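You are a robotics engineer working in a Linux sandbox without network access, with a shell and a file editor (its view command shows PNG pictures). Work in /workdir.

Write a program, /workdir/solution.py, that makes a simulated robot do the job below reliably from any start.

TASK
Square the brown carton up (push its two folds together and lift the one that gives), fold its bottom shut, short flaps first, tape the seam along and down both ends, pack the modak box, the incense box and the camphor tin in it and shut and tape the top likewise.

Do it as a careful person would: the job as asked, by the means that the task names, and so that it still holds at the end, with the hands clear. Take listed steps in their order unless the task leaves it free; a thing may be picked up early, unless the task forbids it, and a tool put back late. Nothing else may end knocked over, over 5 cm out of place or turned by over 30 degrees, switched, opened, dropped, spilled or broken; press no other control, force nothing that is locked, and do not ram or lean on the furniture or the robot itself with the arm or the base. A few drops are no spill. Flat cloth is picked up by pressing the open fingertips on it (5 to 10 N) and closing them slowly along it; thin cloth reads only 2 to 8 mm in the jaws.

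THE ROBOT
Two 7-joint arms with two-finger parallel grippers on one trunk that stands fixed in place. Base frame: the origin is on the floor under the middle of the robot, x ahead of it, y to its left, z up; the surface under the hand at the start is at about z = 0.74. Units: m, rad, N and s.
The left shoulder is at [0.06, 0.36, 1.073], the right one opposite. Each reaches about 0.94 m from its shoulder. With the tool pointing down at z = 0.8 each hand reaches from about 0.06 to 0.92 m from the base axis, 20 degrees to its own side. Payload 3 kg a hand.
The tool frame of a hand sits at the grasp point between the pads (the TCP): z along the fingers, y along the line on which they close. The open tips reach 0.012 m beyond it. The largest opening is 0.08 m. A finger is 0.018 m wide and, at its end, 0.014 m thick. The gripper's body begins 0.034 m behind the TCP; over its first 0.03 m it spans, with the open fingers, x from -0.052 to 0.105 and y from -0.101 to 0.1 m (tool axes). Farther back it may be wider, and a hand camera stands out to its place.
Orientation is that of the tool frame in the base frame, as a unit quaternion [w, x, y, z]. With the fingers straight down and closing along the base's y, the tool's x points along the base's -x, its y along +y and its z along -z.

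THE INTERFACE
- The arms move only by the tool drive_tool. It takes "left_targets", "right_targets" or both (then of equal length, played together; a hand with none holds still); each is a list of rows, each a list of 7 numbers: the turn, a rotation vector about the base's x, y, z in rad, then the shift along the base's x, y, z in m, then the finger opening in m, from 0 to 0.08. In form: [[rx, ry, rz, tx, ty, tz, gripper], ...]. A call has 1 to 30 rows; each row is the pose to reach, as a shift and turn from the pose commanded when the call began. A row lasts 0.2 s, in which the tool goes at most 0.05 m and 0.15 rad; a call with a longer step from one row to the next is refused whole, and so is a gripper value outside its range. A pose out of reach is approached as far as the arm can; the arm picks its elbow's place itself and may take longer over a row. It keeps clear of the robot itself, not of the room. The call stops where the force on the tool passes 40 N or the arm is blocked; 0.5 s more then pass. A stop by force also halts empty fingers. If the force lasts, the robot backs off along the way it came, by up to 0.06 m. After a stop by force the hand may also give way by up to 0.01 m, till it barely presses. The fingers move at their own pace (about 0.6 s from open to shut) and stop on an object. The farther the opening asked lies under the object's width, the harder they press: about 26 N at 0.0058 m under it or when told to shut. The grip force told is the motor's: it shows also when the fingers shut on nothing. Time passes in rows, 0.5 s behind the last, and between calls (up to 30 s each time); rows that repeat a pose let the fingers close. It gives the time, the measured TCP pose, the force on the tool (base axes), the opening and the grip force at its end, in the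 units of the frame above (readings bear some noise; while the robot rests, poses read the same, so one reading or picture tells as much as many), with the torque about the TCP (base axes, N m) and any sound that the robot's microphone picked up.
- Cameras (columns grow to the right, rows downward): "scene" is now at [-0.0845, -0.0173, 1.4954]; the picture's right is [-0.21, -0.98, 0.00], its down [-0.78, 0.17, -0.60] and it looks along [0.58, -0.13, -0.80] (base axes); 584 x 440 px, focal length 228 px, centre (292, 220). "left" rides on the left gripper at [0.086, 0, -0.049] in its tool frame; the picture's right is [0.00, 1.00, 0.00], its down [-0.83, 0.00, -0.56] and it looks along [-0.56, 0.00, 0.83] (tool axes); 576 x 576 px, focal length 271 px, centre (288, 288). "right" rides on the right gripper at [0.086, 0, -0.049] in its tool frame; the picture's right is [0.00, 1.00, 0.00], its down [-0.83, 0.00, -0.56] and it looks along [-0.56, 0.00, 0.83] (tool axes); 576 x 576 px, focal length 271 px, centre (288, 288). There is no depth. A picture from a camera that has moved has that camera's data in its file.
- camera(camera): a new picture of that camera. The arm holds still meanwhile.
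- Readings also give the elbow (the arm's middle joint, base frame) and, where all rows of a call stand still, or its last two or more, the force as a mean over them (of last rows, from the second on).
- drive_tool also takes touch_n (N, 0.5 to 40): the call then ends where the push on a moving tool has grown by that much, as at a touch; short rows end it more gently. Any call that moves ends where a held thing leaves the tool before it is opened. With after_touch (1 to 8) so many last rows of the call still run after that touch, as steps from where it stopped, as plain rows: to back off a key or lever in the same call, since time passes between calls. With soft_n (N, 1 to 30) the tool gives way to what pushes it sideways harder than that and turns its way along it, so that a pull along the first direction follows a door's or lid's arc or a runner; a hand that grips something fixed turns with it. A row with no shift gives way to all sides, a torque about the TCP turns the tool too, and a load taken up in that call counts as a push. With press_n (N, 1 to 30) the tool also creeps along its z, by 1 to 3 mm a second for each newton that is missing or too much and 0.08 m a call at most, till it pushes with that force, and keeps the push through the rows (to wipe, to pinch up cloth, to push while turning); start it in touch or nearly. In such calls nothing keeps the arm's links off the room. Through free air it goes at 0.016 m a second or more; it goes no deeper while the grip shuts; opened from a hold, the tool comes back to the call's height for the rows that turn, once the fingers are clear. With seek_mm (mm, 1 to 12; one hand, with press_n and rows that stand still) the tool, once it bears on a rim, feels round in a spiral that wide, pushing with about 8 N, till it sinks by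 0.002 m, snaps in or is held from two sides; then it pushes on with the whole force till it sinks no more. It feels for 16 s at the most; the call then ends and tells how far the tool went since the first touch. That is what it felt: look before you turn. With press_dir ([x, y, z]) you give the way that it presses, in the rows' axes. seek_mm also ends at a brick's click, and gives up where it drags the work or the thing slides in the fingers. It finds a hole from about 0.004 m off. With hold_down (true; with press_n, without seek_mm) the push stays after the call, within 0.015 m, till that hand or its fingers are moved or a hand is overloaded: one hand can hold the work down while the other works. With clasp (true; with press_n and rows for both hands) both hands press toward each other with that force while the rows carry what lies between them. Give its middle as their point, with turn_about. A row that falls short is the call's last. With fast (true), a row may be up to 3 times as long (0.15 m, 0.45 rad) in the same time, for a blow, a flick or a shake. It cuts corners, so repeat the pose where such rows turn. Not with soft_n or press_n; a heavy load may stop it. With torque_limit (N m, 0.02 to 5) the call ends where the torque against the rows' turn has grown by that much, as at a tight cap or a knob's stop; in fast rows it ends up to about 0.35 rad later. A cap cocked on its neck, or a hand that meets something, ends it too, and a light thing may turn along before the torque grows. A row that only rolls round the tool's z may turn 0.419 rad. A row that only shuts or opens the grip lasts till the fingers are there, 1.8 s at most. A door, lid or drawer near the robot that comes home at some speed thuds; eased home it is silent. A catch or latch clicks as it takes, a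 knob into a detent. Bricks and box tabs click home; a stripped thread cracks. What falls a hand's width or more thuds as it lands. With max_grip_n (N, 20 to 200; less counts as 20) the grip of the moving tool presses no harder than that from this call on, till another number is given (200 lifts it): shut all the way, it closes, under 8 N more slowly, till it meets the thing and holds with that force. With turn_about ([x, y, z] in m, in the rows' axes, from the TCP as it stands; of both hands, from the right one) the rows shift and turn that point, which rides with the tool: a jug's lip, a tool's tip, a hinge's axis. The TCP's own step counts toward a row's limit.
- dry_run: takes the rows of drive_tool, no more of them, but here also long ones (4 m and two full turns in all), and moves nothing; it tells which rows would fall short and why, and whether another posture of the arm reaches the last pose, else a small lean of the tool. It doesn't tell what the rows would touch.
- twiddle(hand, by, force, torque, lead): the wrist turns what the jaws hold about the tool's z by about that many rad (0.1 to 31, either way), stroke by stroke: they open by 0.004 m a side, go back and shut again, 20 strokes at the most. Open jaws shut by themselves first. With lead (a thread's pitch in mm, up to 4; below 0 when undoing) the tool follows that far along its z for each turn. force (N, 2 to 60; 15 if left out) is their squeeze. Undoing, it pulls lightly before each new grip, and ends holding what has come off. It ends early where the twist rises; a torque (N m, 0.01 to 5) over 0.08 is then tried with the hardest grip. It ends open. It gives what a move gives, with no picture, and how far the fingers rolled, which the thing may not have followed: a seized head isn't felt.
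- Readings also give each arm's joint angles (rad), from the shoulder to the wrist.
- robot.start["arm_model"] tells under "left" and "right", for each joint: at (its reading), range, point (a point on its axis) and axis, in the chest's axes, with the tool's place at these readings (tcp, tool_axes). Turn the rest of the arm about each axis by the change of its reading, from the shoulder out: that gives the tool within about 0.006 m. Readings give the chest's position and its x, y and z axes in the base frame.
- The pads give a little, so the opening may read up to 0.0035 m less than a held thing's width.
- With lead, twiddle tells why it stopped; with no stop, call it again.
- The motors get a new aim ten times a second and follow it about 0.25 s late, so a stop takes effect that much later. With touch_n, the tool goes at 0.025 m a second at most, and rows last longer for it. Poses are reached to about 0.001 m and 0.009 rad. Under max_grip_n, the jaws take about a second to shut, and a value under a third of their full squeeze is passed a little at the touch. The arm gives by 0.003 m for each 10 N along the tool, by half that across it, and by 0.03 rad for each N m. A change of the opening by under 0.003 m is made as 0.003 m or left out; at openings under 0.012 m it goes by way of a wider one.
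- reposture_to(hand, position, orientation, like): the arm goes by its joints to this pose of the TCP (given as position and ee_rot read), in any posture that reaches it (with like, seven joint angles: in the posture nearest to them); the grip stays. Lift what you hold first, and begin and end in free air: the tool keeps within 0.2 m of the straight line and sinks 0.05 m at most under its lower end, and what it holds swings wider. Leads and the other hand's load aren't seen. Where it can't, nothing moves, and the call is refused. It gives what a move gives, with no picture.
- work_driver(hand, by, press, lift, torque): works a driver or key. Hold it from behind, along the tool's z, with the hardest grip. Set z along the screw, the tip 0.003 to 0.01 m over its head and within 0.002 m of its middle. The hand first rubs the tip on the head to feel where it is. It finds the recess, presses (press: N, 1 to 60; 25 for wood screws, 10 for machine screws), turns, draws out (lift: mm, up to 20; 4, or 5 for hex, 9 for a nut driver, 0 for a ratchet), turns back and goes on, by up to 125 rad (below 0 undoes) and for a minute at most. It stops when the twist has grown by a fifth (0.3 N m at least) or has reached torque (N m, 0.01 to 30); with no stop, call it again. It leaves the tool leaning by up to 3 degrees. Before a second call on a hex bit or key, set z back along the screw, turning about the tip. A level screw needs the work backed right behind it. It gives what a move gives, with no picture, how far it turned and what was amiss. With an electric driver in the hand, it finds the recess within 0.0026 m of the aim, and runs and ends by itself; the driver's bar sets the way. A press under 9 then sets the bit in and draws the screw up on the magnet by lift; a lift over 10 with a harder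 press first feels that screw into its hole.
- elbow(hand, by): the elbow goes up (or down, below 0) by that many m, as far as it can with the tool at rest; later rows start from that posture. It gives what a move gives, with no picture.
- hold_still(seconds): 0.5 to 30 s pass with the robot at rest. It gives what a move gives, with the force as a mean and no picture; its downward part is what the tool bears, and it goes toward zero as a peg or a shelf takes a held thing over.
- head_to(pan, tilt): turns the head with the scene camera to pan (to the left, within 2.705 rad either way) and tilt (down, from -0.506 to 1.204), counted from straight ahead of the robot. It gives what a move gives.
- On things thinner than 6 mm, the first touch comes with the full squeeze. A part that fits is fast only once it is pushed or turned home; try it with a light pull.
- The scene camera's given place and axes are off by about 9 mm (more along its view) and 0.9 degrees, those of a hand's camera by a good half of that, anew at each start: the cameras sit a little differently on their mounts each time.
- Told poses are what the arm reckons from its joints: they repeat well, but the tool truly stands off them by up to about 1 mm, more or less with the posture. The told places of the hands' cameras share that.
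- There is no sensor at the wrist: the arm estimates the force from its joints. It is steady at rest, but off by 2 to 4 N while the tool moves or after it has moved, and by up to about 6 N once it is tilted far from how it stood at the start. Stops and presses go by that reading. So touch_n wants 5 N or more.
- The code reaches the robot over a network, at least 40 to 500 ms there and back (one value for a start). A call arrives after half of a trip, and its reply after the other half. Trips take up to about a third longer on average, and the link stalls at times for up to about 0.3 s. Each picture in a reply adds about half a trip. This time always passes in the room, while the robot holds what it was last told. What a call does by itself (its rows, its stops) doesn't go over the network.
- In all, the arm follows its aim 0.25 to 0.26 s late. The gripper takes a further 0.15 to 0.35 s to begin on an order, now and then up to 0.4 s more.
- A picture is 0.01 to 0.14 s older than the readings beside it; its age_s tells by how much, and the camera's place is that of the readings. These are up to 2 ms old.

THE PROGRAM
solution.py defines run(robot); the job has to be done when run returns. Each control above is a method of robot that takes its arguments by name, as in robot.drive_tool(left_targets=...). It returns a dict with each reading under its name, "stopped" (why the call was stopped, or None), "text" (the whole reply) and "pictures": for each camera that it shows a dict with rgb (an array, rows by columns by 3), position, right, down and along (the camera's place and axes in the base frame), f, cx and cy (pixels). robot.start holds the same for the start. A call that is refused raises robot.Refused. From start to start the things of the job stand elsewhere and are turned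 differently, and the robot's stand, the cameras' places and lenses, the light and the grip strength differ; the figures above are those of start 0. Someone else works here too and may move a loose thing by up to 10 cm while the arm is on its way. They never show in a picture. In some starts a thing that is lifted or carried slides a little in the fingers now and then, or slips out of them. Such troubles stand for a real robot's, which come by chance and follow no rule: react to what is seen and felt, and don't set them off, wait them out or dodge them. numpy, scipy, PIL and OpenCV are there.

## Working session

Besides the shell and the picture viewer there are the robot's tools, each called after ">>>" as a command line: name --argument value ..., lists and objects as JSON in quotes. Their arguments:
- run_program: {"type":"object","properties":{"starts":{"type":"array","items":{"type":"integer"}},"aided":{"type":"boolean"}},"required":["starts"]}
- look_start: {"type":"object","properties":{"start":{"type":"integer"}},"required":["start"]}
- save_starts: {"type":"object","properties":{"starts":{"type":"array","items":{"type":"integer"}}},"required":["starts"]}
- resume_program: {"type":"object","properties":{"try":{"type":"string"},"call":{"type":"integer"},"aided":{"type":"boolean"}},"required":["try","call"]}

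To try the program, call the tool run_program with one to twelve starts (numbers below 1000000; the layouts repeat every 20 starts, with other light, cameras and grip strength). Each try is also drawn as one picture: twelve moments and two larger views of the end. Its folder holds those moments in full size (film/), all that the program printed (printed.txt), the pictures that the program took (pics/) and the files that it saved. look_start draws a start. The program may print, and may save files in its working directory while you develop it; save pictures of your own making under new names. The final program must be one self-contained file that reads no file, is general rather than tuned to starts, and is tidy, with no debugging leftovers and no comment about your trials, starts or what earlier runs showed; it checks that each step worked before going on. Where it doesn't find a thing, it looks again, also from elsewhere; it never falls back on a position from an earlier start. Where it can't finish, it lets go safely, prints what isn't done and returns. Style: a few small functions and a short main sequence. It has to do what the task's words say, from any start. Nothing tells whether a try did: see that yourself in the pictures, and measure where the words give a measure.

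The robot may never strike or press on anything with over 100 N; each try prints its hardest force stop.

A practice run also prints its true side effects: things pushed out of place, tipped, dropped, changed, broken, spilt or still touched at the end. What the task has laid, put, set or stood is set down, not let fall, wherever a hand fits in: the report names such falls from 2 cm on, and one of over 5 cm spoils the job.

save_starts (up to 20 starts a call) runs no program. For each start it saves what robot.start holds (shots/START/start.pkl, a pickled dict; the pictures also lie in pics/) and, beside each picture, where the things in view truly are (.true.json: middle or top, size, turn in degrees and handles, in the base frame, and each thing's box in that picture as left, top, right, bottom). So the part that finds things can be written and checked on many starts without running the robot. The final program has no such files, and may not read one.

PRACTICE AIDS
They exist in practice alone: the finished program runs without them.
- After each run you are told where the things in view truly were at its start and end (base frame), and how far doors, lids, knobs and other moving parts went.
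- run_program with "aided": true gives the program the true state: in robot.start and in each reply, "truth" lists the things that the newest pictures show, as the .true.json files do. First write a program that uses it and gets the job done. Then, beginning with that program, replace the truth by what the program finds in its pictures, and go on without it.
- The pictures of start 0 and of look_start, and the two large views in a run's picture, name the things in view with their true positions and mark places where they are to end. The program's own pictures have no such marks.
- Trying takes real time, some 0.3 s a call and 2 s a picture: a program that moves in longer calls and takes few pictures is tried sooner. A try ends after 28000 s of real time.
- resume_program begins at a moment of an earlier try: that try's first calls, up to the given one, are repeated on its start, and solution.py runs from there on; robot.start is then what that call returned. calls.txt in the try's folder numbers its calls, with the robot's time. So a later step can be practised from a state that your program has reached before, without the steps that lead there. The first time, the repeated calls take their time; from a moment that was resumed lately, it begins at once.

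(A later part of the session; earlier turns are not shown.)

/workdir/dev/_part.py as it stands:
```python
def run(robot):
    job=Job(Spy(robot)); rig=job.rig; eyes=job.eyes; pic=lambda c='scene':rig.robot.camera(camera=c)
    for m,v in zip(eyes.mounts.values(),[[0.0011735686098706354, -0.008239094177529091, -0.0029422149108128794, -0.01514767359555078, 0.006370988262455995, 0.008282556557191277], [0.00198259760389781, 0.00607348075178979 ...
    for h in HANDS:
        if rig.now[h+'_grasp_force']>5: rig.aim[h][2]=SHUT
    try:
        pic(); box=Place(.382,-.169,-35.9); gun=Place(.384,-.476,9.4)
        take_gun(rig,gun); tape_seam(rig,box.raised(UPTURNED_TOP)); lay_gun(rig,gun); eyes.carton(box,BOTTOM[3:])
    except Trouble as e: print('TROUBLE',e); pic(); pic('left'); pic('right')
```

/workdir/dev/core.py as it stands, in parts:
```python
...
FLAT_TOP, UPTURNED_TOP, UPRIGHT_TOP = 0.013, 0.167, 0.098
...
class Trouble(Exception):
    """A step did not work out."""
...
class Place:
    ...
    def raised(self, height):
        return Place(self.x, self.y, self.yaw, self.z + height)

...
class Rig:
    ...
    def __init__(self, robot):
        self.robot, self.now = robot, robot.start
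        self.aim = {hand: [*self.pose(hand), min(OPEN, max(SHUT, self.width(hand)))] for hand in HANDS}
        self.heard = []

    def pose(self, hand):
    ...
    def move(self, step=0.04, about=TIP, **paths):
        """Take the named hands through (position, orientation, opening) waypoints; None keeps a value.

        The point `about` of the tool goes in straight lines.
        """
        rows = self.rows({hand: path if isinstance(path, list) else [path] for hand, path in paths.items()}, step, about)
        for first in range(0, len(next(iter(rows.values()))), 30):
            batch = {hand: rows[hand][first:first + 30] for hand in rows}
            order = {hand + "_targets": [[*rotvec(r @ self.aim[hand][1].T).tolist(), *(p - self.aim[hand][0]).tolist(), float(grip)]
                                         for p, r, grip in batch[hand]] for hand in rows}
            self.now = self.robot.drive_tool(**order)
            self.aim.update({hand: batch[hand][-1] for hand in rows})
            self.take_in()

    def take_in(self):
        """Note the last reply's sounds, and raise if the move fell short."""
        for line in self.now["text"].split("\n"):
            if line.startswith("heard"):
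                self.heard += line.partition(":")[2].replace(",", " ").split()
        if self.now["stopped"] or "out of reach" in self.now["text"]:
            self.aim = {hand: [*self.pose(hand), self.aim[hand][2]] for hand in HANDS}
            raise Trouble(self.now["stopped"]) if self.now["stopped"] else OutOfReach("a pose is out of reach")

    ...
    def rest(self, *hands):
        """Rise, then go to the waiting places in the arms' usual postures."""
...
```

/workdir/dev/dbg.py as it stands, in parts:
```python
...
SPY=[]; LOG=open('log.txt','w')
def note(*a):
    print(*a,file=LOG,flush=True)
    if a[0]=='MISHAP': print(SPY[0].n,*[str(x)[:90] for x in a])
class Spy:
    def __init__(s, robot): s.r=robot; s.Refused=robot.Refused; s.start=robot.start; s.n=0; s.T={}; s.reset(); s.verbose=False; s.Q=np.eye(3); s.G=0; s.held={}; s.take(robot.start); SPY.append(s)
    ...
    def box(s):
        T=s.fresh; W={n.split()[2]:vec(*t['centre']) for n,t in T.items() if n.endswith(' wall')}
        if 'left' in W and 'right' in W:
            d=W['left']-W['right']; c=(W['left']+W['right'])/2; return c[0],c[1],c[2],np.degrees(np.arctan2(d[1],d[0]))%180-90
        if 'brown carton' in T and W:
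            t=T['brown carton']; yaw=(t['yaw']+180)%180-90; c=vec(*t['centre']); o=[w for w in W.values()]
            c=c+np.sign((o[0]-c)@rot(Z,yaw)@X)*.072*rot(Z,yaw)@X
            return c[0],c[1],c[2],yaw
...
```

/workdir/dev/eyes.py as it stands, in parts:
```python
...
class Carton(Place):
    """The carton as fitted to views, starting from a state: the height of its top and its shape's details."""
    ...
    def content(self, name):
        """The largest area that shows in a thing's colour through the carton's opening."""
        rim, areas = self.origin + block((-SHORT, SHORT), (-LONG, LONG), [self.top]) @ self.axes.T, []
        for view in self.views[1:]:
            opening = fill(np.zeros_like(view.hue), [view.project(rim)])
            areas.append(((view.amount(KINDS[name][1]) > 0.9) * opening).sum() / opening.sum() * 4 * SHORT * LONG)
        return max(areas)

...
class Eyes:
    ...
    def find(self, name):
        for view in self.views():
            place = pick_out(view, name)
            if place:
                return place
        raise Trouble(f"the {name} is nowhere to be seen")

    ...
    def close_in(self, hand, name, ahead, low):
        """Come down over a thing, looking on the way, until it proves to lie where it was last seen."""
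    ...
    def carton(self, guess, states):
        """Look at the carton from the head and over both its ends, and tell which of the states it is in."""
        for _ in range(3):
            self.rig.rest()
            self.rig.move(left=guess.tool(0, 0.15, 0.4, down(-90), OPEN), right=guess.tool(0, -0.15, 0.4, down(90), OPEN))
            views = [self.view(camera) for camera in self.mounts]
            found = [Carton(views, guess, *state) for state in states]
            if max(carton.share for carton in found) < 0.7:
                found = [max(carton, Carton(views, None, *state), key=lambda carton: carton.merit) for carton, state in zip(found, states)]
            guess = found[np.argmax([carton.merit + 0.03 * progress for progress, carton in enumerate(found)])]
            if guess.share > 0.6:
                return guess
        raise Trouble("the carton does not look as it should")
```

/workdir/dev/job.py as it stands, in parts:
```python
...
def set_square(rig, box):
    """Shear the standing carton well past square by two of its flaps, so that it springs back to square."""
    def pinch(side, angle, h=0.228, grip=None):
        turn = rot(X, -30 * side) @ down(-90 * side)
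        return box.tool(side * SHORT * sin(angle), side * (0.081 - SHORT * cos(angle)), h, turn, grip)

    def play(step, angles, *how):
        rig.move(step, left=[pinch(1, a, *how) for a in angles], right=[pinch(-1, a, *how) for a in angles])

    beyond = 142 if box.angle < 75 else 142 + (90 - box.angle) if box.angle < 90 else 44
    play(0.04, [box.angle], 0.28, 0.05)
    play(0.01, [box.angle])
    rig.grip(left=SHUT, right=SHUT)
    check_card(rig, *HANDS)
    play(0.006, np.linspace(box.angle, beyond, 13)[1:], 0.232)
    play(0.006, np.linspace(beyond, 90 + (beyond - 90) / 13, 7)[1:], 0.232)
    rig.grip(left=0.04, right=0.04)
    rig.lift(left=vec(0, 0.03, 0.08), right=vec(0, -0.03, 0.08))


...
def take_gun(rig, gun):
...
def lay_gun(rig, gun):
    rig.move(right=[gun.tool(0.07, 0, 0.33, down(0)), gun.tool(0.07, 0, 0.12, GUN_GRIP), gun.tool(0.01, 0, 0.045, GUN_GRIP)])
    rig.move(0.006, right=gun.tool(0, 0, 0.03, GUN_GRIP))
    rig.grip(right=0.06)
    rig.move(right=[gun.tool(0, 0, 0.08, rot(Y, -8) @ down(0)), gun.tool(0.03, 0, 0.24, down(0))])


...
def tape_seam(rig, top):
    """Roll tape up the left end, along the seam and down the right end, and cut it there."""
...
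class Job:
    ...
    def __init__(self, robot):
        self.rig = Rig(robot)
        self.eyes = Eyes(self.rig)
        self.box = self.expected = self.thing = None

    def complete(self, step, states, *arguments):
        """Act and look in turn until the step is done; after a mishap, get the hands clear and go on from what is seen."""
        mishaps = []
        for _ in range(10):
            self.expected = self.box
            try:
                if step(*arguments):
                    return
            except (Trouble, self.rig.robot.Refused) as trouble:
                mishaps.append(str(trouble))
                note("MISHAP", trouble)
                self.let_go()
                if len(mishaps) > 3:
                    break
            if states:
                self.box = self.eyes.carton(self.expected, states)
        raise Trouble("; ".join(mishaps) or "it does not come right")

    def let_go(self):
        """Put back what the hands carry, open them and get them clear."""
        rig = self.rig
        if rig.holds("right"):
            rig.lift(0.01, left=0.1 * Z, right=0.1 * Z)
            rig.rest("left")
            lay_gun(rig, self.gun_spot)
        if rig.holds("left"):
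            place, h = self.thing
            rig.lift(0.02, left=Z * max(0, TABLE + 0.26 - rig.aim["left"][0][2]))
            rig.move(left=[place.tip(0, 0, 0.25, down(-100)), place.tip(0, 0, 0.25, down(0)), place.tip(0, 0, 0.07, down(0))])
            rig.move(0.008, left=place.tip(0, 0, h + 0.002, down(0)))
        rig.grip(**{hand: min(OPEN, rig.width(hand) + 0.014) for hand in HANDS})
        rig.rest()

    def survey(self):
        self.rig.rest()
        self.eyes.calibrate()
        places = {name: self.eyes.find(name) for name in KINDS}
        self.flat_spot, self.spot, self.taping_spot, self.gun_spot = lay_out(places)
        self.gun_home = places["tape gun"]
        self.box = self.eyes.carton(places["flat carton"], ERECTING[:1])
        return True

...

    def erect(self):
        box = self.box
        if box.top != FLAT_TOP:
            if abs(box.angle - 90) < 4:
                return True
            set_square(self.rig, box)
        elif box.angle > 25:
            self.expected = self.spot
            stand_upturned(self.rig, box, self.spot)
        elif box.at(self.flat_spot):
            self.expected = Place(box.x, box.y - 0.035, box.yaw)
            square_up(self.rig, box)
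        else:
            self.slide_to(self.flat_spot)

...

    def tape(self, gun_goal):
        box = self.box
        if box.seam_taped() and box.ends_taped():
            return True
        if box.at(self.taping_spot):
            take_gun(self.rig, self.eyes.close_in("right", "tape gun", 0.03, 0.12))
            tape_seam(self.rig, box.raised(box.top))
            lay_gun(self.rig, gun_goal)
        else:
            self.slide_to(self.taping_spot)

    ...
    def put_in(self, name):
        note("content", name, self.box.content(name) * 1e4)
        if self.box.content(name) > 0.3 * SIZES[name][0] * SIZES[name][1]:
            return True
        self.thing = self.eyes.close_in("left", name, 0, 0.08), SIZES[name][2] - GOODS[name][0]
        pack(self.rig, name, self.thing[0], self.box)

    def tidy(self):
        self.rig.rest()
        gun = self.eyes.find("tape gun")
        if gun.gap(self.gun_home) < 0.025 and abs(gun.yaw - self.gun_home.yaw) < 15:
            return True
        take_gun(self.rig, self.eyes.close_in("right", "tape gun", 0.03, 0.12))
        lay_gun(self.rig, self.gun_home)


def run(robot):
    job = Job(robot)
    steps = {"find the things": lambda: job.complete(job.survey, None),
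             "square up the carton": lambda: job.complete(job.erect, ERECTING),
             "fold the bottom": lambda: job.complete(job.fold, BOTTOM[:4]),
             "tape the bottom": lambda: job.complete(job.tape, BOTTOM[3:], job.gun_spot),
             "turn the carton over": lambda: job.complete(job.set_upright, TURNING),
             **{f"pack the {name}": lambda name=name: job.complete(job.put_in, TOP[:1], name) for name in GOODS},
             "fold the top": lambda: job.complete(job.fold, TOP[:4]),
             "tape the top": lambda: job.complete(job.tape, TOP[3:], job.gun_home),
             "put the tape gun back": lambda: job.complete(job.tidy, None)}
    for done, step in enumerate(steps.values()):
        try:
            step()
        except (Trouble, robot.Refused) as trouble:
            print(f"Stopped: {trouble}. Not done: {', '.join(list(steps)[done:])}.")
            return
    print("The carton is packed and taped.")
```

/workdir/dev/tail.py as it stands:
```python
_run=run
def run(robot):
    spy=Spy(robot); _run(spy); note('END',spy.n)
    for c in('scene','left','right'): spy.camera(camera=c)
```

```bash
cd /workdir/dev; python3 - <<'E'
s=open('job.py').read()
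old=s[s.index("    def complete(self"):s.index("    def let_go(self")]
new='''    def complete(self, step, states, *arguments):
        """Act and look in turn until the step is done; after a mishap, go on from what is seen."""
        mishaps = 0
        for turn in range(12):
            try:
                if turn:
                    self.let_go()
                if turn and states:
                    self.box = self.expected = self.eyes.carton(self.expected, states)
                if step(*arguments):
                    return
            except (Trouble, self.rig.robot.Refused) as trouble:
                print(f"Mishap: {trouble}")
                mishaps += 1
                if mishaps > 4:
                    break
        raise Trouble("it does not come right")

'''
s=s.replace(old,new)
s=s.replace("self.box = self.expected = self.thing = None","self.box = self.expected = self.thing = self.gun_home = None")
s=s.replace("""        self.gun_home = places["tape gun"]
        self.box = self.eyes.carton(places""","""        self.box = self.expected = self.eyes.carton(places""")
s=s.replace('''    def erect(self):''','''    def fetch_gun(self):
        gun = self.eyes.close_in("right", "tape gun", 0.03, 0.12)
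        self.gun_home = self.gun_home or gun
        take_gun(self.rig, gun)

    def erect(self):''')
s=s.replace("def tape(self, gun_goal):","def tape(self):")
s=s.replace('''            take_gun(self.rig, self.eyes.close_in("right", "tape gun", 0.03, 0.12))
            tape_seam(self.rig, box.raised(box.top))
            lay_gun(self.rig, gun_goal)''','''            self.fetch_gun()
            tape_seam(self.rig, box.raised(box.top))
            lay_gun(self.rig, self.gun_home if box.top == UPRIGHT_TOP else self.gun_spot)''')
s=s.replace('''        note("content", name, self.box.content(name) * 1e4)
        if self.box.content(name) > 0.3 *''','''        if self.box.content(name) > 0.15 *''')
s=s.replace('''        self.rig.rest()
        gun = self.eyes.find("tape gun")''','''        gun = self.eyes.find("tape gun")''')
s=s.replace('''        take_gun(self.rig, self.eyes.close_in("right", "tape gun", 0.03, 0.12))
        lay_gun(self.rig, self.gun_home)''','''        self.fetch_gun()
        lay_gun(self.rig, self.gun_home)''')
s=s.replace('''    def tidy(self):
''','''    def tidy(self):
        self.rig.rest()
''')
s=s.replace("BOTTOM[3:], job.gun_spot)","BOTTOM[3:])").replace("TOP[3:], job.gun_home)","TOP[3:])")
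s=s.replace('''        except (Trouble, robot.Refused) as trouble:
            print(f"Stopped''','''        except Trouble as trouble:
            with suppress(Trouble, robot.Refused):
                job.let_go()
            print(f"Stopped''')
s=s.replace("beyond = 142 if box.angle < 75 else 142 + (90 - box.angle) if box.angle < 90 else 44","beyond = 144 if box.angle < 75 else 144 + (90 - box.angle) if box.angle < 90 else 44")
open('job.py','w').write(s)
s=open('eyes.py').read()
s=s.replace('''        for _ in range(3):
            self.rig.rest()
''','''        for _ in range(3):
''')
open('eyes.py','w').write(s)
s=open('core.py').read()
s=s.replace("        self.heard = []\n","")
s=s.replace('''    def take_in(self):
        """Note the last reply's sounds, and raise if the move fell short."""
        for line in self.now["text"].split("\\n"):
            if line.startswith("heard"):
                self.heard += line.partition(":")[2].replace(",", " ").split()
''','''    def check(self):
        """Raise if the last move fell short."""
''').replace("self.take_in()","self.check()")
open('core.py','w').write(s)
s=open('dbg.py').read()
s=s.replace('''    if a[0]=='MISHAP': print(SPY[0].n,*[str(x)[:90] for x in a])
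''','''_print=print
def print(*a):
    note('PRINT',SPY[0].n,*[str(x)[:110] for x in a]); _print(SPY[0].n,*[str(x)[:110] for x in a])
''').replace("def note(*a):\n    print(","def note(*a):\n    _print(")
s+='''
_cn=Carton.content
def _content(c,name):
    a=_cn(c,name); note('content',name,'%.1f'%(a*1e4)); return a
Carton.content=_content
'''
open('dbg.py','w').write(s)
E
./build.sh core.py see.py eyes.py job.py dbg.py tail.py; grep -n "take_in\|heard\|note(" core.py see.py eyes.py job.py; sed -n '/^class Job/,$p' job.py | head -75 | tail -45
```

```text
            rig.lift(0.01, left=0.1 * Z, right=0.1 * Z)
            rig.rest("left")
            lay_gun(rig, self.gun_spot)
        if rig.holds("left"):
            place, h = self.thing
            rig.lift(0.02, left=Z * max(0, TABLE + 0.26 - rig.aim["left"][0][2]))
            rig.move(left=[place.tip(0, 0, 0.25, down(-100)), place.tip(0, 0, 0.25, down(0)), place.tip(0, 0, 0.07, down(0))])
            rig.move(0.008, left=place.tip(0, 0, h + 0.002, down(0)))
        rig.grip(**{hand: min(OPEN, rig.width(hand) + 0.014) for hand in HANDS})
        rig.rest()

    def survey(self):
        self.rig.rest()
        self.eyes.calibrate()
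        places = {name: self.eyes.find(name) for name in KINDS}
        self.flat_spot, self.spot, self.taping_spot, self.gun_spot = lay_out(places)
        self.box = self.expected = self.eyes.carton(places["flat carton"], ERECTING[:1])
        return True

    def slide_to(self, goal):
        self.expected = goal
        slide(self.rig, self.box, goal, self.box.top)

    def fetch_gun(self):
        gun = self.eyes.close_in("right", "tape gun", 0.03, 0.12)
        self.gun_home = self.gun_home or gun
        take_gun(self.rig, gun)

    def erect(self):
        box = self.box
        if box.top != FLAT_TOP:
            if abs(box.angle - 90) < 4:
                return True
            set_square(self.rig, box)
        elif box.angle > 25:
            self.expected = self.spot
            stand_upturned(self.rig, box, self.spot)
        elif box.at(self.flat_spot):
            self.expected = Place(box.x, box.y - 0.035, box.yaw)
            square_up(self.rig, box)
        else:
            self.slide_to(self.flat_spot)

    def fold(self):
        box = self.box
```

>>> run_program --starts '[40,41,42,43,44,45,46,47,48,49]' --aided true

```text
start 40: the program ran to its end; ended at 897 s after 454 calls; force stops 0; side effects: none; picture: runs/068_start40/film.png
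truly, at the start (base frame, m): brown carton middle [0.503, -0.228, 0.742], turned -122.0 degrees; modak box middle [0.385, 0.013, 0.76], turned -107.0 degrees; brown carton inside top [0.468, -0.206, 0.813], turned -122.0 degrees; incense box middle [0.523, -0.026, 0.755], turned -90.0 degrees; camphor tin middle [0.592, -0.018, 0.757], turned -87.0 degrees; brown carton back wall middle [0.428, -0.346, 0.751], turned to 178.0 degrees (shut 90.0, open 0.0); brown carton back bottom flap middle [0.357, -0.301, 0.751], turned to 0.0 degrees (shut 90.0, open 0.0); brown carton back top flap middle [0.499, -0.391, 0.751], turned to 0.0 degrees (shut 90.0, open 0.0); brown carton left wall middle [0.519, -0.203, 0.748], turned to 2.0 degrees (shut 90.0, open 0.0); brown carton front bottom flap middle [0.432, -0.183, 0.742], turned to 0.0 degrees (shut 90.0, open 0.0); brown carton front top flap middle [0.574, -0.273, 0.742], turned to 0.0 degrees (shut 90.0, open 0.0); brown carton left bottom flap middle [0.452, -0.16, 0.748], turned to 0.0 degrees (shut 90.0, open 0.0); brown carton left top flap middle [0.587, -0.246, 0.748], turned to 0.0 degrees (shut 90.0, open 0.0); red tape gun middle [0.509, -0.581, 0.769], turned 19.0 degrees; carton leaflet middle [0.857, -0.265, 0.873], turned -94.0 degrees
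truly, at the end (base frame, m): brown carton middle [0.48, -0.239, 0.79], turned -123.0 degrees; red tape gun middle [0.511, -0.583, 0.769], turned 19.0 degrees; brown carton right top flap middle [0.381, -0.256, 0.834], turned to 89.9 degrees (shut 90.0, open 0.0); brown carton right wall middle [0.363, -0.286, 0.79], turned to 87.6 degrees (shut 90.0, open 0.0); brown carton front top flap middle [0.451, -0.219, 0.838], turned to 90.2 degrees (shut 90.0, open 0.0); brown carton back top flap middle [0.387, -0.184, 0.838], turned to 90.2 degrees (shut 90.0, open 0.0); brown carton left top flap middle [0.457, -0.147, 0.834], turned to 89.9 degrees (shut 90.0, open 0.0); brown carton left wall middle [0.475, -0.116, 0.79], turned to 87.6 degrees (shut 90.0, open 0.0)
truly, parts that move: brown carton back wall turns from 90 (shut) to 0 (open) degrees: 178 at the start, 45 to 178 on the way, 92.4 at the end; brown carton back bottom flap turns from 90 (shut) to 0 (open) degrees: 0 at the start, -9.2 to 90.3 on the way, 90 at the end; brown carton back top flap turns from 90 (shut) to 0 (open) degrees: 0 at the start, -94.7 to 90.3 on the way, 90.2 at the end; brown carton left wall turns from 90 (shut) to 0 (open) degrees: 2 at the start, 2 to 135 on the way, 87.6 at the end; brown carton front bottom flap turns from 90 (shut) to 0 (open) degrees: 0 at the start, -0.9 to 90.3 on the way, 90 at the end; brown carton front top flap turns from 90 (shut) to 0 (open) degrees: 0 at the start, -98.2 to 90.3 on the way, 90.2 at the end; brown carton left bottom flap turns from 90 (shut) to 0 (open) degrees: 0 at the start, -7.5 to 107.3 on the way, 89.7 at the end; brown carton left top flap turns from 90 (shut) to 0 (open) degrees: 0 at the start, -1.4 to 107.9 on the way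, 89.9 at the end
312 Mishap: the camphor tin is not in the hand
451 The carton is packed and taped.

start 41: the program ran to its end; ended at 755 s after 433 calls; force stops 0; side effects: none; picture: runs/068_start41/film.png
truly, at the start (base frame, m): brown carton middle [0.468, -0.13, 0.742], turned -93.0 degrees; modak box middle [0.341, 0.147, 0.76], turned -87.0 degrees; brown carton inside top [0.426, -0.128, 0.813], turned -93.0 degrees; incense box middle [0.477, 0.134, 0.755], turned -76.0 degrees; camphor tin middle [0.56, 0.129, 0.757], turned -102.0 degrees; brown carton back top flap middle [0.545, -0.273, 0.751], turned to 0.0 degrees (shut 90.0, open 0.0); brown carton back wall middle [0.461, -0.269, 0.751], turned to 178.0 degrees (shut 90.0, open 0.0); brown carton front top flap middle [0.551, -0.133, 0.742], turned to 0.0 degrees (shut 90.0, open 0.0); brown carton left top flap middle [0.549, -0.103, 0.748], turned to 0.0 degrees (shut 90.0, open 0.0); brown carton left wall middle [0.469, -0.1, 0.748], turned to 2.0 degrees (shut 90.0, open 0.0); brown carton back bottom flap middle [0.378, -0.266, 0.751], turned to 0.0 degrees (shut 90.0, open 0.0); brown carton front bottom flap middle [0.384, -0.126, 0.742], turned to 0.0 degrees (shut 90.0, open 0.0); brown carton left bottom flap middle [0.389, -0.096, 0.748], turned to 0.0 degrees (shut 90.0, open 0.0); carton leaflet middle [0.788, -0.173, 0.873], turned -100.0 degrees; red tape gun middle [0.462, -0.479, 0.769], turned 7.0 degrees
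truly, at the end (base frame, m): brown carton middle [0.453, -0.206, 0.79], turned -123.0 degrees; red tape gun middle [0.463, -0.478, 0.769], turned 6.0 degrees; brown carton right top flap middle [0.354, -0.224, 0.834], turned to 89.9 degrees (shut 90.0, open 0.0); brown carton left top flap middle [0.429, -0.115, 0.834], turned to 89.9 degrees (shut 90.0, open 0.0); brown carton right wall middle [0.336, -0.255, 0.79], turned to 87.5 degrees (shut 90.0, open 0.0); brown carton left wall middle [0.447, -0.084, 0.79], turned to 87.5 degrees (shut 90.0, open 0.0); brown carton front top flap middle [0.423, -0.187, 0.838], turned to 90.3 degrees (shut 90.0, open 0.0); brown carton back top flap middle [0.36, -0.152, 0.838], turned to 90.3 degrees (shut 90.0, open 0.0)
truly, parts that move: brown carton back top flap turns from 90 (shut) to 0 (open) degrees: 0 at the start, -95.8 to 90.3 on the way, 90.3 at the end; brown carton back wall turns from 90 (shut) to 0 (open) degrees: 178 at the start, 45 to 178 on the way, 92.5 at the end; brown carton front top flap turns from 90 (shut) to 0 (open) degrees: 0 at the start, -98.3 to 90.4 on the way, 90.3 at the end; brown carton left top flap turns from 90 (shut) to 0 (open) degrees: 0 at the start, -1.4 to 106.4 on the way, 89.9 at the end; brown carton left wall turns from 90 (shut) to 0 (open) degrees: 2 at the start, 2 to 135 on the way, 87.5 at the end; brown carton back bottom flap turns from 90 (shut) to 0 (open) degrees: 0 at the start, -9.2 to 90.3 on the way, 90 at the end; brown carton front bottom flap turns from 90 (shut) to 0 (open) degrees: 0 at the start, -0.5 to 90.3 on the way, 90 at the end; brown carton left bottom flap turns from 90 (shut) to 0 (open) degrees: 0 at the start, -8.3 to 107.6 on the way,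 89.7 at the end
430 The carton is packed and taped.

start 42: the program ran to its end; ended at 746 s after 436 calls; force stops 0; side effects: none; picture: runs/068_start42/film.png
truly, at the start (base frame, m): brown carton middle [0.472, -0.225, 0.742], turned -64.0 degrees; modak box middle [0.384, 0.043, 0.76], turned -106.0 degrees; brown carton inside top [0.434, -0.244, 0.813], turned -64.0 degrees; incense box middle [0.478, -0.013, 0.755], turned -105.0 degrees; camphor tin middle [0.559, -0.02, 0.757], turned -100.0 degrees; brown carton back bottom flap middle [0.457, -0.388, 0.751], turned to 0.0 degrees (shut 90.0, open 0.0); brown carton back wall middle [0.533, -0.352, 0.751], turned to 178.0 degrees (shut 90.0, open 0.0); red tape gun middle [0.457, -0.563, 0.769], turned 3.0 degrees; brown carton back top flap middle [0.609, -0.315, 0.751], turned to 0.0 degrees (shut 90.0, open 0.0); brown carton front bottom flap middle [0.397, -0.262, 0.742], turned to 0.0 degrees (shut 90.0, open 0.0); brown carton left bottom flap middle [0.387, -0.233, 0.748], turned to 0.0 degrees (shut 90.0, open 0.0); brown carton left wall middle [0.459, -0.198, 0.748], turned to 2.0 degrees (shut 90.0, open 0.0); brown carton left top flap middle [0.531, -0.164, 0.748], turned to 0.0 degrees (shut 90.0, open 0.0); brown carton front top flap middle [0.548, -0.189, 0.742], turned to 0.0 degrees (shut 90.0, open 0.0); carton leaflet middle [0.808, -0.262, 0.873], turned -82.0 degrees
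truly, at the end (base frame, m): brown carton middle [0.48, -0.239, 0.79], turned -124.0 degrees; red tape gun middle [0.458, -0.563, 0.769], turned 3.0 degrees; brown carton right top flap middle [0.381, -0.256, 0.834], turned to 89.9 degrees (shut 90.0, open 0.0); brown carton right wall middle [0.362, -0.287, 0.79], turned to 87.6 degrees (shut 90.0, open 0.0); brown carton front top flap middle [0.45, -0.22, 0.838], turned to 90.3 degrees (shut 90.0, open 0.0); brown carton back top flap middle [0.387, -0.184, 0.838], turned to 90.3 degrees (shut 90.0, open 0.0); brown carton left top flap middle [0.456, -0.148, 0.834], turned to 89.9 degrees (shut 90.0, open 0.0); brown carton left wall middle [0.475, -0.117, 0.79], turned to 87.6 degrees (shut 90.0, open 0.0)
truly, parts that move: brown carton back bottom flap turns from 90 (shut) to 0 (open) degrees: 0 at the start, -12.3 to 90.3 on the way, 90 at the end; brown carton back wall turns from 90 (shut) to 0 (open) degrees: 178 at the start, 45 to 178 on the way, 92.4 at the end; brown carton back top flap turns from 90 (shut) to 0 (open) degrees: 0 at the start, -93.5 to 90.4 on the way, 90.3 at the end; brown carton front bottom flap turns from 90 (shut) to 0 (open) degrees: 0 at the start, -1.2 to 90.3 on the way, 90 at the end; brown carton left bottom flap turns from 90 (shut) to 0 (open) degrees: 0 at the start, -7.4 to 104.2 on the way, 89.7 at the end; brown carton left wall turns from 90 (shut) to 0 (open) degrees: 2 at the start, 2 to 135 on the way, 87.6 at the end; brown carton left top flap turns from 90 (shut) to 0 (open) degrees: 0 at the start, -1.6 to 103.3 on the way, 89.9 at the end; brown carton front top flap turns from 90 (shut) to 0 (open) degrees: 0 at the start, -99.5 to 90.4 on the way, 90.3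 at the end
433 The carton is packed and taped.

start 43: the program ran to its end; ended at 808 s after 438 calls; force stops 0; side effects: none; picture: runs/068_start43/film.png
truly, at the start (base frame, m): brown carton middle [0.462, -0.122, 0.742], turned -93.0 degrees; modak box middle [0.367, 0.141, 0.76], turned -98.0 degrees; brown carton inside top [0.419, -0.121, 0.813], turned -93.0 degrees; incense box middle [0.49, 0.101, 0.755], turned -65.0 degrees; camphor tin middle [0.582, 0.15, 0.757], turned -91.0 degrees; brown carton back wall middle [0.455, -0.262, 0.751], turned to 178.0 degrees (shut 90.0, open 0.0); brown carton back top flap middle [0.539, -0.266, 0.751], turned to 0.0 degrees (shut 90.0, open 0.0); brown carton back bottom flap middle [0.372, -0.258, 0.751], turned to 0.0 degrees (shut 90.0, open 0.0); red tape gun middle [0.484, -0.503, 0.769], turned 0.0 degrees; brown carton front top flap middle [0.545, -0.126, 0.742], turned to 0.0 degrees (shut 90.0, open 0.0); brown carton left top flap middle [0.543, -0.096, 0.748], turned to 0.0 degrees (shut 90.0, open 0.0); brown carton left wall middle [0.463, -0.092, 0.748], turned to 2.0 degrees (shut 90.0, open 0.0); brown carton front bottom flap middle [0.378, -0.119, 0.742], turned to 0.0 degrees (shut 90.0, open 0.0); brown carton left bottom flap middle [0.383, -0.089, 0.748], turned to 0.0 degrees (shut 90.0, open 0.0); carton leaflet middle [0.807, -0.172, 0.873], turned -91.0 degrees
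truly, at the end (base frame, m): brown carton middle [0.447, -0.208, 0.79], turned -123.0 degrees; red tape gun middle [0.484, -0.503, 0.769], turned -1.0 degrees; brown carton right top flap middle [0.348, -0.226, 0.834], turned to 89.9 degrees (shut 90.0, open 0.0); brown carton left top flap middle [0.423, -0.117, 0.834], turned to 89.9 degrees (shut 90.0, open 0.0); brown carton right wall middle [0.33, -0.257, 0.79], turned to 87.5 degrees (shut 90.0, open 0.0); brown carton left wall middle [0.441, -0.086, 0.79], turned to 87.5 degrees (shut 90.0, open 0.0); brown carton front top flap middle [0.418, -0.189, 0.838], turned to 90.3 degrees (shut 90.0, open 0.0); brown carton back top flap middle [0.354, -0.154, 0.838], turned to 90.2 degrees (shut 90.0, open 0.0)
truly, parts that move: brown carton back wall turns from 90 (shut) to 0 (open) degrees: 178 at the start, 45 to 178 on the way, 92.5 at the end; brown carton back top flap turns from 90 (shut) to 0 (open) degrees: 0 at the start, -95.6 to 90.3 on the way, 90.2 at the end; brown carton back bottom flap turns from 90 (shut) to 0 (open) degrees: 0 at the start, -10.7 to 90.4 on the way, 90 at the end; brown carton front top flap turns from 90 (shut) to 0 (open) degrees: 0 at the start, -99 to 90.3 on the way, 90.3 at the end; brown carton left top flap turns from 90 (shut) to 0 (open) degrees: 0 at the start, -1.6 to 106.3 on the way, 89.9 at the end; brown carton left wall turns from 90 (shut) to 0 (open) degrees: 2 at the start, 2 to 135 on the way, 87.5 at the end; brown carton front bottom flap turns from 90 (shut) to 0 (open) degrees: 0 at the start, -0.5 to 90.4 on the way, 90 at the end; brown carton left bottom flap turns from 90 (shut) to 0 (open) degrees: 0 at the start, -7.5 to 106.4 on the way,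 89.7 at the end
435 The carton is packed and taped.

start 44: the program ran to its end; ended at 835 s after 436 calls; force stops 0; side effects: none; picture: runs/068_start44/film.png
truly, at the start (base frame, m): brown carton middle [0.429, -0.184, 0.742], turned -94.0 degrees; modak box middle [0.322, 0.078, 0.76], turned -116.0 degrees; brown carton inside top [0.387, -0.181, 0.813], turned -94.0 degrees; incense box middle [0.44, 0.031, 0.755], turned -88.0 degrees; camphor tin middle [0.514, 0.021, 0.757], turned -73.0 degrees; brown carton back wall middle [0.418, -0.324, 0.751], turned to 178.0 degrees (shut 90.0, open 0.0); brown carton back top flap middle [0.502, -0.331, 0.751], turned to 0.0 degrees (shut 90.0, open 0.0); brown carton back bottom flap middle [0.334, -0.317, 0.751], turned to 0.0 degrees (shut 90.0, open 0.0); brown carton left wall middle [0.431, -0.154, 0.748], turned to 2.0 degrees (shut 90.0, open 0.0); brown carton front top flap middle [0.513, -0.191, 0.742], turned to 0.0 degrees (shut 90.0, open 0.0); brown carton left top flap middle [0.511, -0.161, 0.748], turned to 0.0 degrees (shut 90.0, open 0.0); brown carton front bottom flap middle [0.345, -0.178, 0.742], turned to 0.0 degrees (shut 90.0, open 0.0); brown carton left bottom flap middle [0.352, -0.148, 0.748], turned to 0.0 degrees (shut 90.0, open 0.0); red tape gun middle [0.416, -0.535, 0.769], turned 14.0 degrees; carton leaflet middle [0.757, -0.243, 0.873], turned -97.0 degrees
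truly, at the end (base frame, m): brown carton middle [0.439, -0.238, 0.79], turned -123.0 degrees; red tape gun middle [0.418, -0.536, 0.769], turned 13.0 degrees; brown carton right top flap middle [0.341, -0.256, 0.834], turned to 89.9 degrees (shut 90.0, open 0.0); brown carton right wall middle [0.323, -0.287, 0.79], turned to 88.3 degrees (shut 90.0, open 0.0); brown carton front top flap middle [0.409, -0.219, 0.838], turned to 90.3 degrees (shut 90.0, open 0.0); brown carton back top flap middle [0.346, -0.183, 0.838], turned to 90.3 degrees (shut 90.0, open 0.0); brown carton left top flap middle [0.414, -0.146, 0.834], turned to 89.9 degrees (shut 90.0, open 0.0); brown carton left wall middle [0.432, -0.115, 0.79], turned to 88.3 degrees (shut 90.0, open 0.0)
truly, parts that move: brown carton back wall turns from 90 (shut) to 0 (open) degrees: 178 at the start, 45 to 178 on the way, 91.7 at the end; brown carton back top flap turns from 90 (shut) to 0 (open) degrees: 0 at the start, -95.1 to 90.3 on the way, 90.3 at the end; brown carton back bottom flap turns from 90 (shut) to 0 (open) degrees: 0 at the start, -9.8 to 90.3 on the way, 90 at the end; brown carton left wall turns from 90 (shut) to 0 (open) degrees: 2 at the start, 2 to 135 on the way, 88.3 at the end; brown carton front top flap turns from 90 (shut) to 0 (open) degrees: 0 at the start, -99.7 to 90.3 on the way, 90.3 at the end; brown carton left top flap turns from 90 (shut) to 0 (open) degrees: 0 at the start, -1.4 to 106.2 on the way, 89.9 at the end; brown carton front bottom flap turns from 90 (shut) to 0 (open) degrees: 0 at the start, -2.7 to 90.3 on the way, 90 at the end; brown carton left bottom flap turns from 90 (shut) to 0 (open) degrees: 0 at the start, -7.2 to 105 on the way,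 89.7 at the end
433 The carton is packed and taped.

start 45: the program ran to its end; ended at 849 s after 494 calls; force stops 0; side effects: tape gun is still touched; picture: runs/068_start45/film.png
truly, at the start (base frame, m): brown carton middle [0.442, -0.055, 0.742], turned -97.0 degrees; modak box middle [0.366, 0.155, 0.76], turned -96.0 degrees; brown carton inside top [0.4, -0.049, 0.813], turned -97.0 degrees; incense box middle [0.487, 0.15, 0.755], turned -104.0 degrees; camphor tin middle [0.566, 0.173, 0.757], turned -74.0 degrees; carton leaflet middle [0.744, -0.112, 0.873], turned -102.0 degrees; brown carton back top flap middle [0.507, -0.204, 0.751], turned to 0.0 degrees (shut 90.0, open 0.0); brown carton front top flap middle [0.525, -0.065, 0.742], turned to 0.0 degrees (shut 90.0, open 0.0); brown carton back wall middle [0.424, -0.193, 0.751], turned to 178.0 degrees (shut 90.0, open 0.0); brown carton left top flap middle [0.525, -0.035, 0.748], turned to 0.0 degrees (shut 90.0, open 0.0); red tape gun middle [0.471, -0.454, 0.769], turned 2.0 degrees; brown carton left wall middle [0.446, -0.025, 0.748], turned to 2.0 degrees (shut 90.0, open 0.0); brown carton back bottom flap middle [0.341, -0.182, 0.751], turned to 0.0 degrees (shut 90.0, open 0.0); brown carton left bottom flap middle [0.366, -0.014, 0.748], turned to 0.0 degrees (shut 90.0, open 0.0); brown carton front bottom flap middle [0.359, -0.044, 0.742], turned to 0.0 degrees (shut 90.0, open 0.0)
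truly, at the end (base frame, m): brown carton middle [0.441, -0.209, 0.79], turned -124.0 degrees; red tape gun middle [0.511, 0.021, 0.999], turned -127.0 degrees; brown carton back top flap middle [0.341, -0.148, 0.861], turned to 50.0 degrees (shut 90.0, open 0.0); brown carton front top flap middle [0.419, -0.195, 0.862], turned to 47.5 degrees (shut 90.0, open 0.0); brown carton left top flap middle [0.418, -0.117, 0.835], turned to 88.4 degrees (shut 90.0, open 0.0); brown carton right top flap middle [0.341, -0.225, 0.835], turned to 88.5 degrees (shut 90.0, open 0.0); brown carton back wall middle [0.319, -0.133, 0.79], turned to 92.4 degrees (shut 90.0, open 0.0); brown carton left wall middle [0.437, -0.087, 0.79], turned to 87.6 degrees (shut 90.0, open 0.0); brown carton right wall middle [0.322, -0.255, 0.79], turned to 87.6 degrees (shut 90.0, open 0.0); carton leaflet middle [0.744, -0.112, 0.873], turned -102.0 degrees
truly, parts that move: brown carton back top flap turns from 90 (shut) to 0 (open) degrees: 0 at the start, -96.8 to 90.3 on the way, 50 at the end; brown carton front top flap turns from 90 (shut) to 0 (open) degrees: 0 at the start, -99.7 to 90.3 on the way, 47.5 at the end; brown carton back wall turns from 90 (shut) to 0 (open) degrees: 178 at the start, 45 to 178 on the way, 92.4 at the end; brown carton left top flap turns from 90 (shut) to 0 (open) degrees: 0 at the start, -1.2 to 106.7 on the way, 88.4 at the end; brown carton left wall turns from 90 (shut) to 0 (open) degrees: 2 at the start, 2 to 135 on the way, 87.6 at the end; brown carton back bottom flap turns from 90 (shut) to 0 (open) degrees: 0 at the start, -9.8 to 90.4 on the way, 90 at the end; brown carton left bottom flap turns from 90 (shut) to 0 (open) degrees: 0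 at the start, -9.9 to 106.4 on the way, 89.7 at the end; brown carton front bottom flap turns from 90 (shut) to 0 (open) degrees: 0 at the start, -0.5 to 90.4 on the way, 90 at the end
156 Mishap: stopped in row 9 (right hand): the held thing left the tool; the commanded pose is now the measured on
486 Mishap: a pose is out of reach
487 Mishap: a pose is out of reach
488 Mishap: a pose is out of reach
489 Mishap: a pose is out of reach
490 Mishap: a pose is out of reach
491 Stopped: it does not come right. Not done: tape the top, put the tape gun back.

start 46: the program ran to its end; ended at 863 s after 444 calls; force stops 0; side effects: none; picture: runs/068_start46/film.png
truly, at the start (base frame, m): modak box middle [0.305, 0.196, 0.76], turned -77.0 degrees; brown carton inside top [0.343, -0.108, 0.813], turned -91.0 degrees; incense box middle [0.386, 0.178, 0.755], turned -94.0 degrees; camphor tin middle [0.511, 0.123, 0.757], turned -80.0 degrees; carton leaflet middle [0.693, -0.1, 0.873], turned -82.0 degrees; brown carton back top flap middle [0.465, -0.251, 0.751], turned to 0.0 degrees (shut 90.0, open 0.0); brown carton front top flap middle [0.469, -0.111, 0.742], turned to 0.0 degrees (shut 90.0, open 0.0); brown carton left top flap middle [0.466, -0.081, 0.748], turned to 0.0 degrees (shut 90.0, open 0.0); brown carton back wall middle [0.382, -0.249, 0.751], turned to 178.0 degrees (shut 90.0, open 0.0); brown carton left wall middle [0.386, -0.079, 0.748], turned to 2.0 degrees (shut 90.0, open 0.0); red tape gun middle [0.433, -0.449, 0.769], turned 10.0 degrees; brown carton back bottom flap middle [0.298, -0.246, 0.751], turned to 0.0 degrees (shut 90.0, open 0.0); brown carton front bottom flap middle [0.301, -0.106, 0.742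], turned to 0.0 degrees (shut 90.0, open 0.0); brown carton left bottom flap middle [0.306, -0.076, 0.748], turned to 0.0 degrees (shut 90.0, open 0.0)
truly, at the end (base frame, m): brown carton middle [0.441, -0.209, 0.79], turned -124.0 degrees; red tape gun middle [0.436, -0.449, 0.769], turned 10.0 degrees; brown carton right top flap middle [0.342, -0.225, 0.834], turned to 89.9 degrees (shut 90.0, open 0.0); brown carton left top flap middle [0.419, -0.117, 0.834], turned to 89.9 degrees (shut 90.0, open 0.0); brown carton right wall middle [0.323, -0.255, 0.79], turned to 87.5 degrees (shut 90.0, open 0.0); brown carton left wall middle [0.438, -0.086, 0.79], turned to 87.5 degrees (shut 90.0, open 0.0); brown carton front top flap middle [0.412, -0.189, 0.838], turned to 90.2 degrees (shut 90.0, open 0.0); brown carton back top flap middle [0.349, -0.153, 0.838], turned to 90.2 degrees (shut 90.0, open 0.0)
truly, parts that move: brown carton back top flap turns from 90 (shut) to 0 (open) degrees: 0 at the start, -95.7 to 90.3 on the way, 90.2 at the end; brown carton front top flap turns from 90 (shut) to 0 (open) degrees: 0 at the start, -98.4 to 90.3 on the way, 90.2 at the end; brown carton left top flap turns from 90 (shut) to 0 (open) degrees: 0 at the start, -1.2 to 106.7 on the way, 89.9 at the end; brown carton back wall turns from 90 (shut) to 0 (open) degrees: 178 at the start, 45 to 178 on the way, 92.5 at the end; brown carton left wall turns from 90 (shut) to 0 (open) degrees: 2 at the start, 2 to 135 on the way, 87.5 at the end; brown carton back bottom flap turns from 90 (shut) to 0 (open) degrees: 0 at the start, -9.3 to 90.4 on the way, 90 at the end; brown carton front bottom flap turns from 90 (shut) to 0 (open) degrees: 0 at the start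, -1 to 90.3 on the way, 90 at the end; brown carton left bottom flap turns from 90 (shut) to 0 (open) degrees: 0 at the start, -8.2 to 108.5 on the way, 89.7 at the end
441 The carton is packed and taped.

start 47: the program ran to its end; ended at 900 s after 441 calls; force stops 0; side effects: none; picture: runs/068_start47/film.png
truly, at the start (base frame, m): modak box middle [0.384, 0.098, 0.76], turned -74.0 degrees; brown carton inside top [0.399, -0.219, 0.813], turned -65.0 degrees; incense box middle [0.508, 0.025, 0.755], turned -79.0 degrees; camphor tin middle [0.602, 0.058, 0.757], turned -62.0 degrees; brown carton back bottom flap middle [0.42, -0.364, 0.751], turned to 0.0 degrees (shut 90.0, open 0.0); brown carton back wall middle [0.496, -0.328, 0.751], turned to 178.0 degrees (shut 90.0, open 0.0); red tape gun middle [0.453, -0.554, 0.769], turned 15.0 degrees; brown carton back top flap middle [0.572, -0.293, 0.751], turned to 0.0 degrees (shut 90.0, open 0.0); brown carton front bottom flap middle [0.361, -0.237, 0.742], turned to 0.0 degrees (shut 90.0, open 0.0); brown carton left bottom flap middle [0.352, -0.208, 0.748], turned to 0.0 degrees (shut 90.0, open 0.0); brown carton left wall middle [0.425, -0.174, 0.748], turned to 2.0 degrees (shut 90.0, open 0.0); brown carton front top flap middle [0.513, -0.166, 0.742], turned to 0.0 degrees (shut 90.0, open 0.0); carton leaflet middle [0.764, -0.206, 0.873], turned -93.0 degrees; brown carton left top flap middle [0.497, -0.141, 0.748], turned to 0.0 degrees (shut 90.0, open 0.0)
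truly, at the end (base frame, m): brown carton middle [0.48, -0.238, 0.79], turned -123.0 degrees; red tape gun middle [0.453, -0.554, 0.769], turned 15.0 degrees; brown carton right top flap middle [0.381, -0.256, 0.834], turned to 89.9 degrees (shut 90.0, open 0.0); brown carton right wall middle [0.363, -0.286, 0.79], turned to 87.5 degrees (shut 90.0, open 0.0); brown carton front top flap middle [0.45, -0.218, 0.838], turned to 90.3 degrees (shut 90.0, open 0.0); brown carton back top flap middle [0.387, -0.184, 0.838], turned to 90.3 degrees (shut 90.0, open 0.0); brown carton left top flap middle [0.456, -0.146, 0.834], turned to 89.9 degrees (shut 90.0, open 0.0); brown carton left wall middle [0.474, -0.115, 0.79], turned to 87.5 degrees (shut 90.0, open 0.0)
truly, parts that move: brown carton back bottom flap turns from 90 (shut) to 0 (open) degrees: 0 at the start, -10.5 to 90.3 on the way, 90 at the end; brown carton back wall turns from 90 (shut) to 0 (open) degrees: 178 at the start, 45 to 178 on the way, 92.5 at the end; brown carton back top flap turns from 90 (shut) to 0 (open) degrees: 0 at the start, -95 to 90.3 on the way, 90.3 at the end; brown carton front bottom flap turns from 90 (shut) to 0 (open) degrees: 0 at the start, -0.6 to 90.3 on the way, 90 at the end; brown carton left bottom flap turns from 90 (shut) to 0 (open) degrees: 0 at the start, -7.1 to 104.6 on the way, 89.7 at the end; brown carton left wall turns from 90 (shut) to 0 (open) degrees: 2 at the start, 2 to 135 on the way, 87.5 at the end; brown carton front top flap turns from 90 (shut) to 0 (open) degrees: 0 at the start, -98.6 to 90.4 on the way, 90.3 at the end; brown carton left top flap turns from 90 (shut) to 0 (open) degrees: 0 at the start, -1.6 to 105.7 on the way, 89.9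 at the end
438 The carton is packed and taped.

start 48: the program ran to its end; ended at 772 s after 431 calls; force stops 0; side effects: none; picture: runs/068_start48/film.png
truly, at the start (base frame, m): brown carton middle [0.42, -0.092, 0.742], turned -104.0 degrees; modak box middle [0.331, 0.151, 0.76], turned -81.0 degrees; brown carton inside top [0.38, -0.081, 0.813], turned -104.0 degrees; incense box middle [0.431, 0.162, 0.755], turned -102.0 degrees; camphor tin middle [0.578, 0.145, 0.757], turned -102.0 degrees; brown carton back top flap middle [0.468, -0.248, 0.751], turned to 0.0 degrees (shut 90.0, open 0.0); brown carton front top flap middle [0.502, -0.112, 0.742], turned to 0.0 degrees (shut 90.0, open 0.0); brown carton back wall middle [0.387, -0.227, 0.751], turned to 178.0 degrees (shut 90.0, open 0.0); brown carton left top flap middle [0.505, -0.082, 0.748], turned to 0.0 degrees (shut 90.0, open 0.0); red tape gun middle [0.459, -0.445, 0.769], turned 22.0 degrees; brown carton left wall middle [0.428, -0.062, 0.748], turned to 2.0 degrees (shut 90.0, open 0.0); carton leaflet middle [0.806, -0.125, 0.873], turned -87.0 degrees; brown carton back bottom flap middle [0.305, -0.207, 0.751], turned to 0.0 degrees (shut 90.0, open 0.0); brown carton front bottom flap middle [0.339, -0.071, 0.742], turned to 0.0 degrees (shut 90.0, open 0.0); brown carton left bottom flap middle [0.35, -0.043, 0.748], turned to 0.0 degrees (shut 90.0, open 0.0)
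truly, at the end (base frame, m): brown carton middle [0.441, -0.207, 0.79], turned -124.0 degrees; red tape gun middle [0.459, -0.446, 0.769], turned 23.0 degrees; brown carton right top flap middle [0.342, -0.224, 0.834], turned to 89.9 degrees (shut 90.0, open 0.0); brown carton left top flap middle [0.417, -0.115, 0.834], turned to 89.9 degrees (shut 90.0, open 0.0); brown carton right wall middle [0.323, -0.255, 0.79], turned to 87.4 degrees (shut 90.0, open 0.0); brown carton left wall middle [0.436, -0.085, 0.79], turned to 87.4 degrees (shut 90.0, open 0.0); brown carton front top flap middle [0.411, -0.187, 0.838], turned to 90.3 degrees (shut 90.0, open 0.0); brown carton back top flap middle [0.348, -0.152, 0.838], turned to 90.3 degrees (shut 90.0, open 0.0)
truly, parts that move: brown carton back top flap turns from 90 (shut) to 0 (open) degrees: 0 at the start, -95.1 to 90.3 on the way, 90.3 at the end; brown carton front top flap turns from 90 (shut) to 0 (open) degrees: 0 at the start, -98.7 to 90.3 on the way, 90.3 at the end; brown carton back wall turns from 90 (shut) to 0 (open) degrees: 178 at the start, 45 to 178 on the way, 92.6 at the end; brown carton left top flap turns from 90 (shut) to 0 (open) degrees: 0 at the start, -1.4 to 106.7 on the way, 89.9 at the end; brown carton left wall turns from 90 (shut) to 0 (open) degrees: 2 at the start, 2 to 135 on the way, 87.4 at the end; brown carton back bottom flap turns from 90 (shut) to 0 (open) degrees: 0 at the start, -9.1 to 90.3 on the way, 90 at the end; brown carton front bottom flap turns from 90 (shut) to 0 (open) degrees: 0 at the start, -0.4 to 90.3 on the way, 90 at the end; brown carton left bottom flap turns from 90 (shut) to 0 (open) degrees: 0 at the start, -8 to 106.7 on the way,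 89.7 at the end
428 The carton is packed and taped.

start 49: the program ran to its end; ended at 856 s after 455 calls; force stops 0; side effects: none; picture: runs/068_start49/film.png
truly, at the start (base frame, m): brown carton middle [0.453, -0.222, 0.742], turned -81.0 degrees; modak box middle [0.379, 0.038, 0.76], turned -89.0 degrees; brown carton inside top [0.411, -0.229, 0.813], turned -81.0 degrees; incense box middle [0.484, -0.028, 0.755], turned -101.0 degrees; camphor tin middle [0.568, -0.008, 0.757], turned -62.0 degrees; brown carton back wall middle [0.474, -0.361, 0.751], turned to 178.0 degrees (shut 90.0, open 0.0); brown carton back bottom flap middle [0.391, -0.373, 0.751], turned to 0.0 degrees (shut 90.0, open 0.0); brown carton back top flap middle [0.557, -0.348, 0.751], turned to 0.0 degrees (shut 90.0, open 0.0); brown carton left wall middle [0.448, -0.193, 0.748], turned to 2.0 degrees (shut 90.0, open 0.0); brown carton front bottom flap middle [0.37, -0.235, 0.742], turned to 0.0 degrees (shut 90.0, open 0.0); brown carton left bottom flap middle [0.369, -0.204, 0.748], turned to 0.0 degrees (shut 90.0, open 0.0); brown carton front top flap middle [0.536, -0.21, 0.742], turned to 0.0 degrees (shut 90.0, open 0.0); brown carton left top flap middle [0.527, -0.181, 0.748], turned to 0.0 degrees (shut 90.0, open 0.0); carton leaflet middle [0.751, -0.266, 0.873], turned -89.0 degrees; red tape gun middle [0.471, -0.564, 0.769], turned 2.0 degrees
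truly, at the end (base frame, m): brown carton middle [0.466, -0.239, 0.79], turned -124.0 degrees; red tape gun middle [0.472, -0.563, 0.769], turned 2.0 degrees; brown carton right top flap middle [0.367, -0.255, 0.834], turned to 89.9 degrees (shut 90.0, open 0.0); brown carton right wall middle [0.348, -0.285, 0.79], turned to 87.5 degrees (shut 90.0, open 0.0); brown carton front top flap middle [0.436, -0.219, 0.838], turned to 90.3 degrees (shut 90.0, open 0.0); brown carton back top flap middle [0.374, -0.183, 0.838], turned to 90.3 degrees (shut 90.0, open 0.0); brown carton left top flap middle [0.443, -0.147, 0.834], turned to 89.9 degrees (shut 90.0, open 0.0); brown carton left wall middle [0.462, -0.117, 0.79], turned to 87.5 degrees (shut 90.0, open 0.0)
truly, parts that move: brown carton back wall turns from 90 (shut) to 0 (open) degrees: 178 at the start, 45 to 178 on the way, 92.5 at the end; brown carton back bottom flap turns from 90 (shut) to 0 (open) degrees: 0 at the start, -9.5 to 90.3 on the way, 90 at the end; brown carton back top flap turns from 90 (shut) to 0 (open) degrees: 0 at the start, -94.6 to 90.3 on the way, 90.3 at the end; brown carton left wall turns from 90 (shut) to 0 (open) degrees: 2 at the start, 2 to 135 on the way, 87.5 at the end; brown carton front bottom flap turns from 90 (shut) to 0 (open) degrees: 0 at the start, -2.2 to 90.3 on the way, 90 at the end; brown carton left bottom flap turns from 90 (shut) to 0 (open) degrees: 0 at the start, -7.3 to 105.9 on the way, 89.7 at the end; brown carton front top flap turns from 90 (shut) to 0 (open) degrees: 0 at the start, -98.9 to 90.3 on the way, 90.3 at the end; brown carton left top flap turns from 90 (shut) to 0 (open) degrees: 0 at the start, -1.5 to 105.8 on the way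, 89.9 at the end
158 Mishap: stopped in row 8 (right hand): the held thing left the tool; the commanded pose is now the measured on
452 The carton is packed and taped.
```

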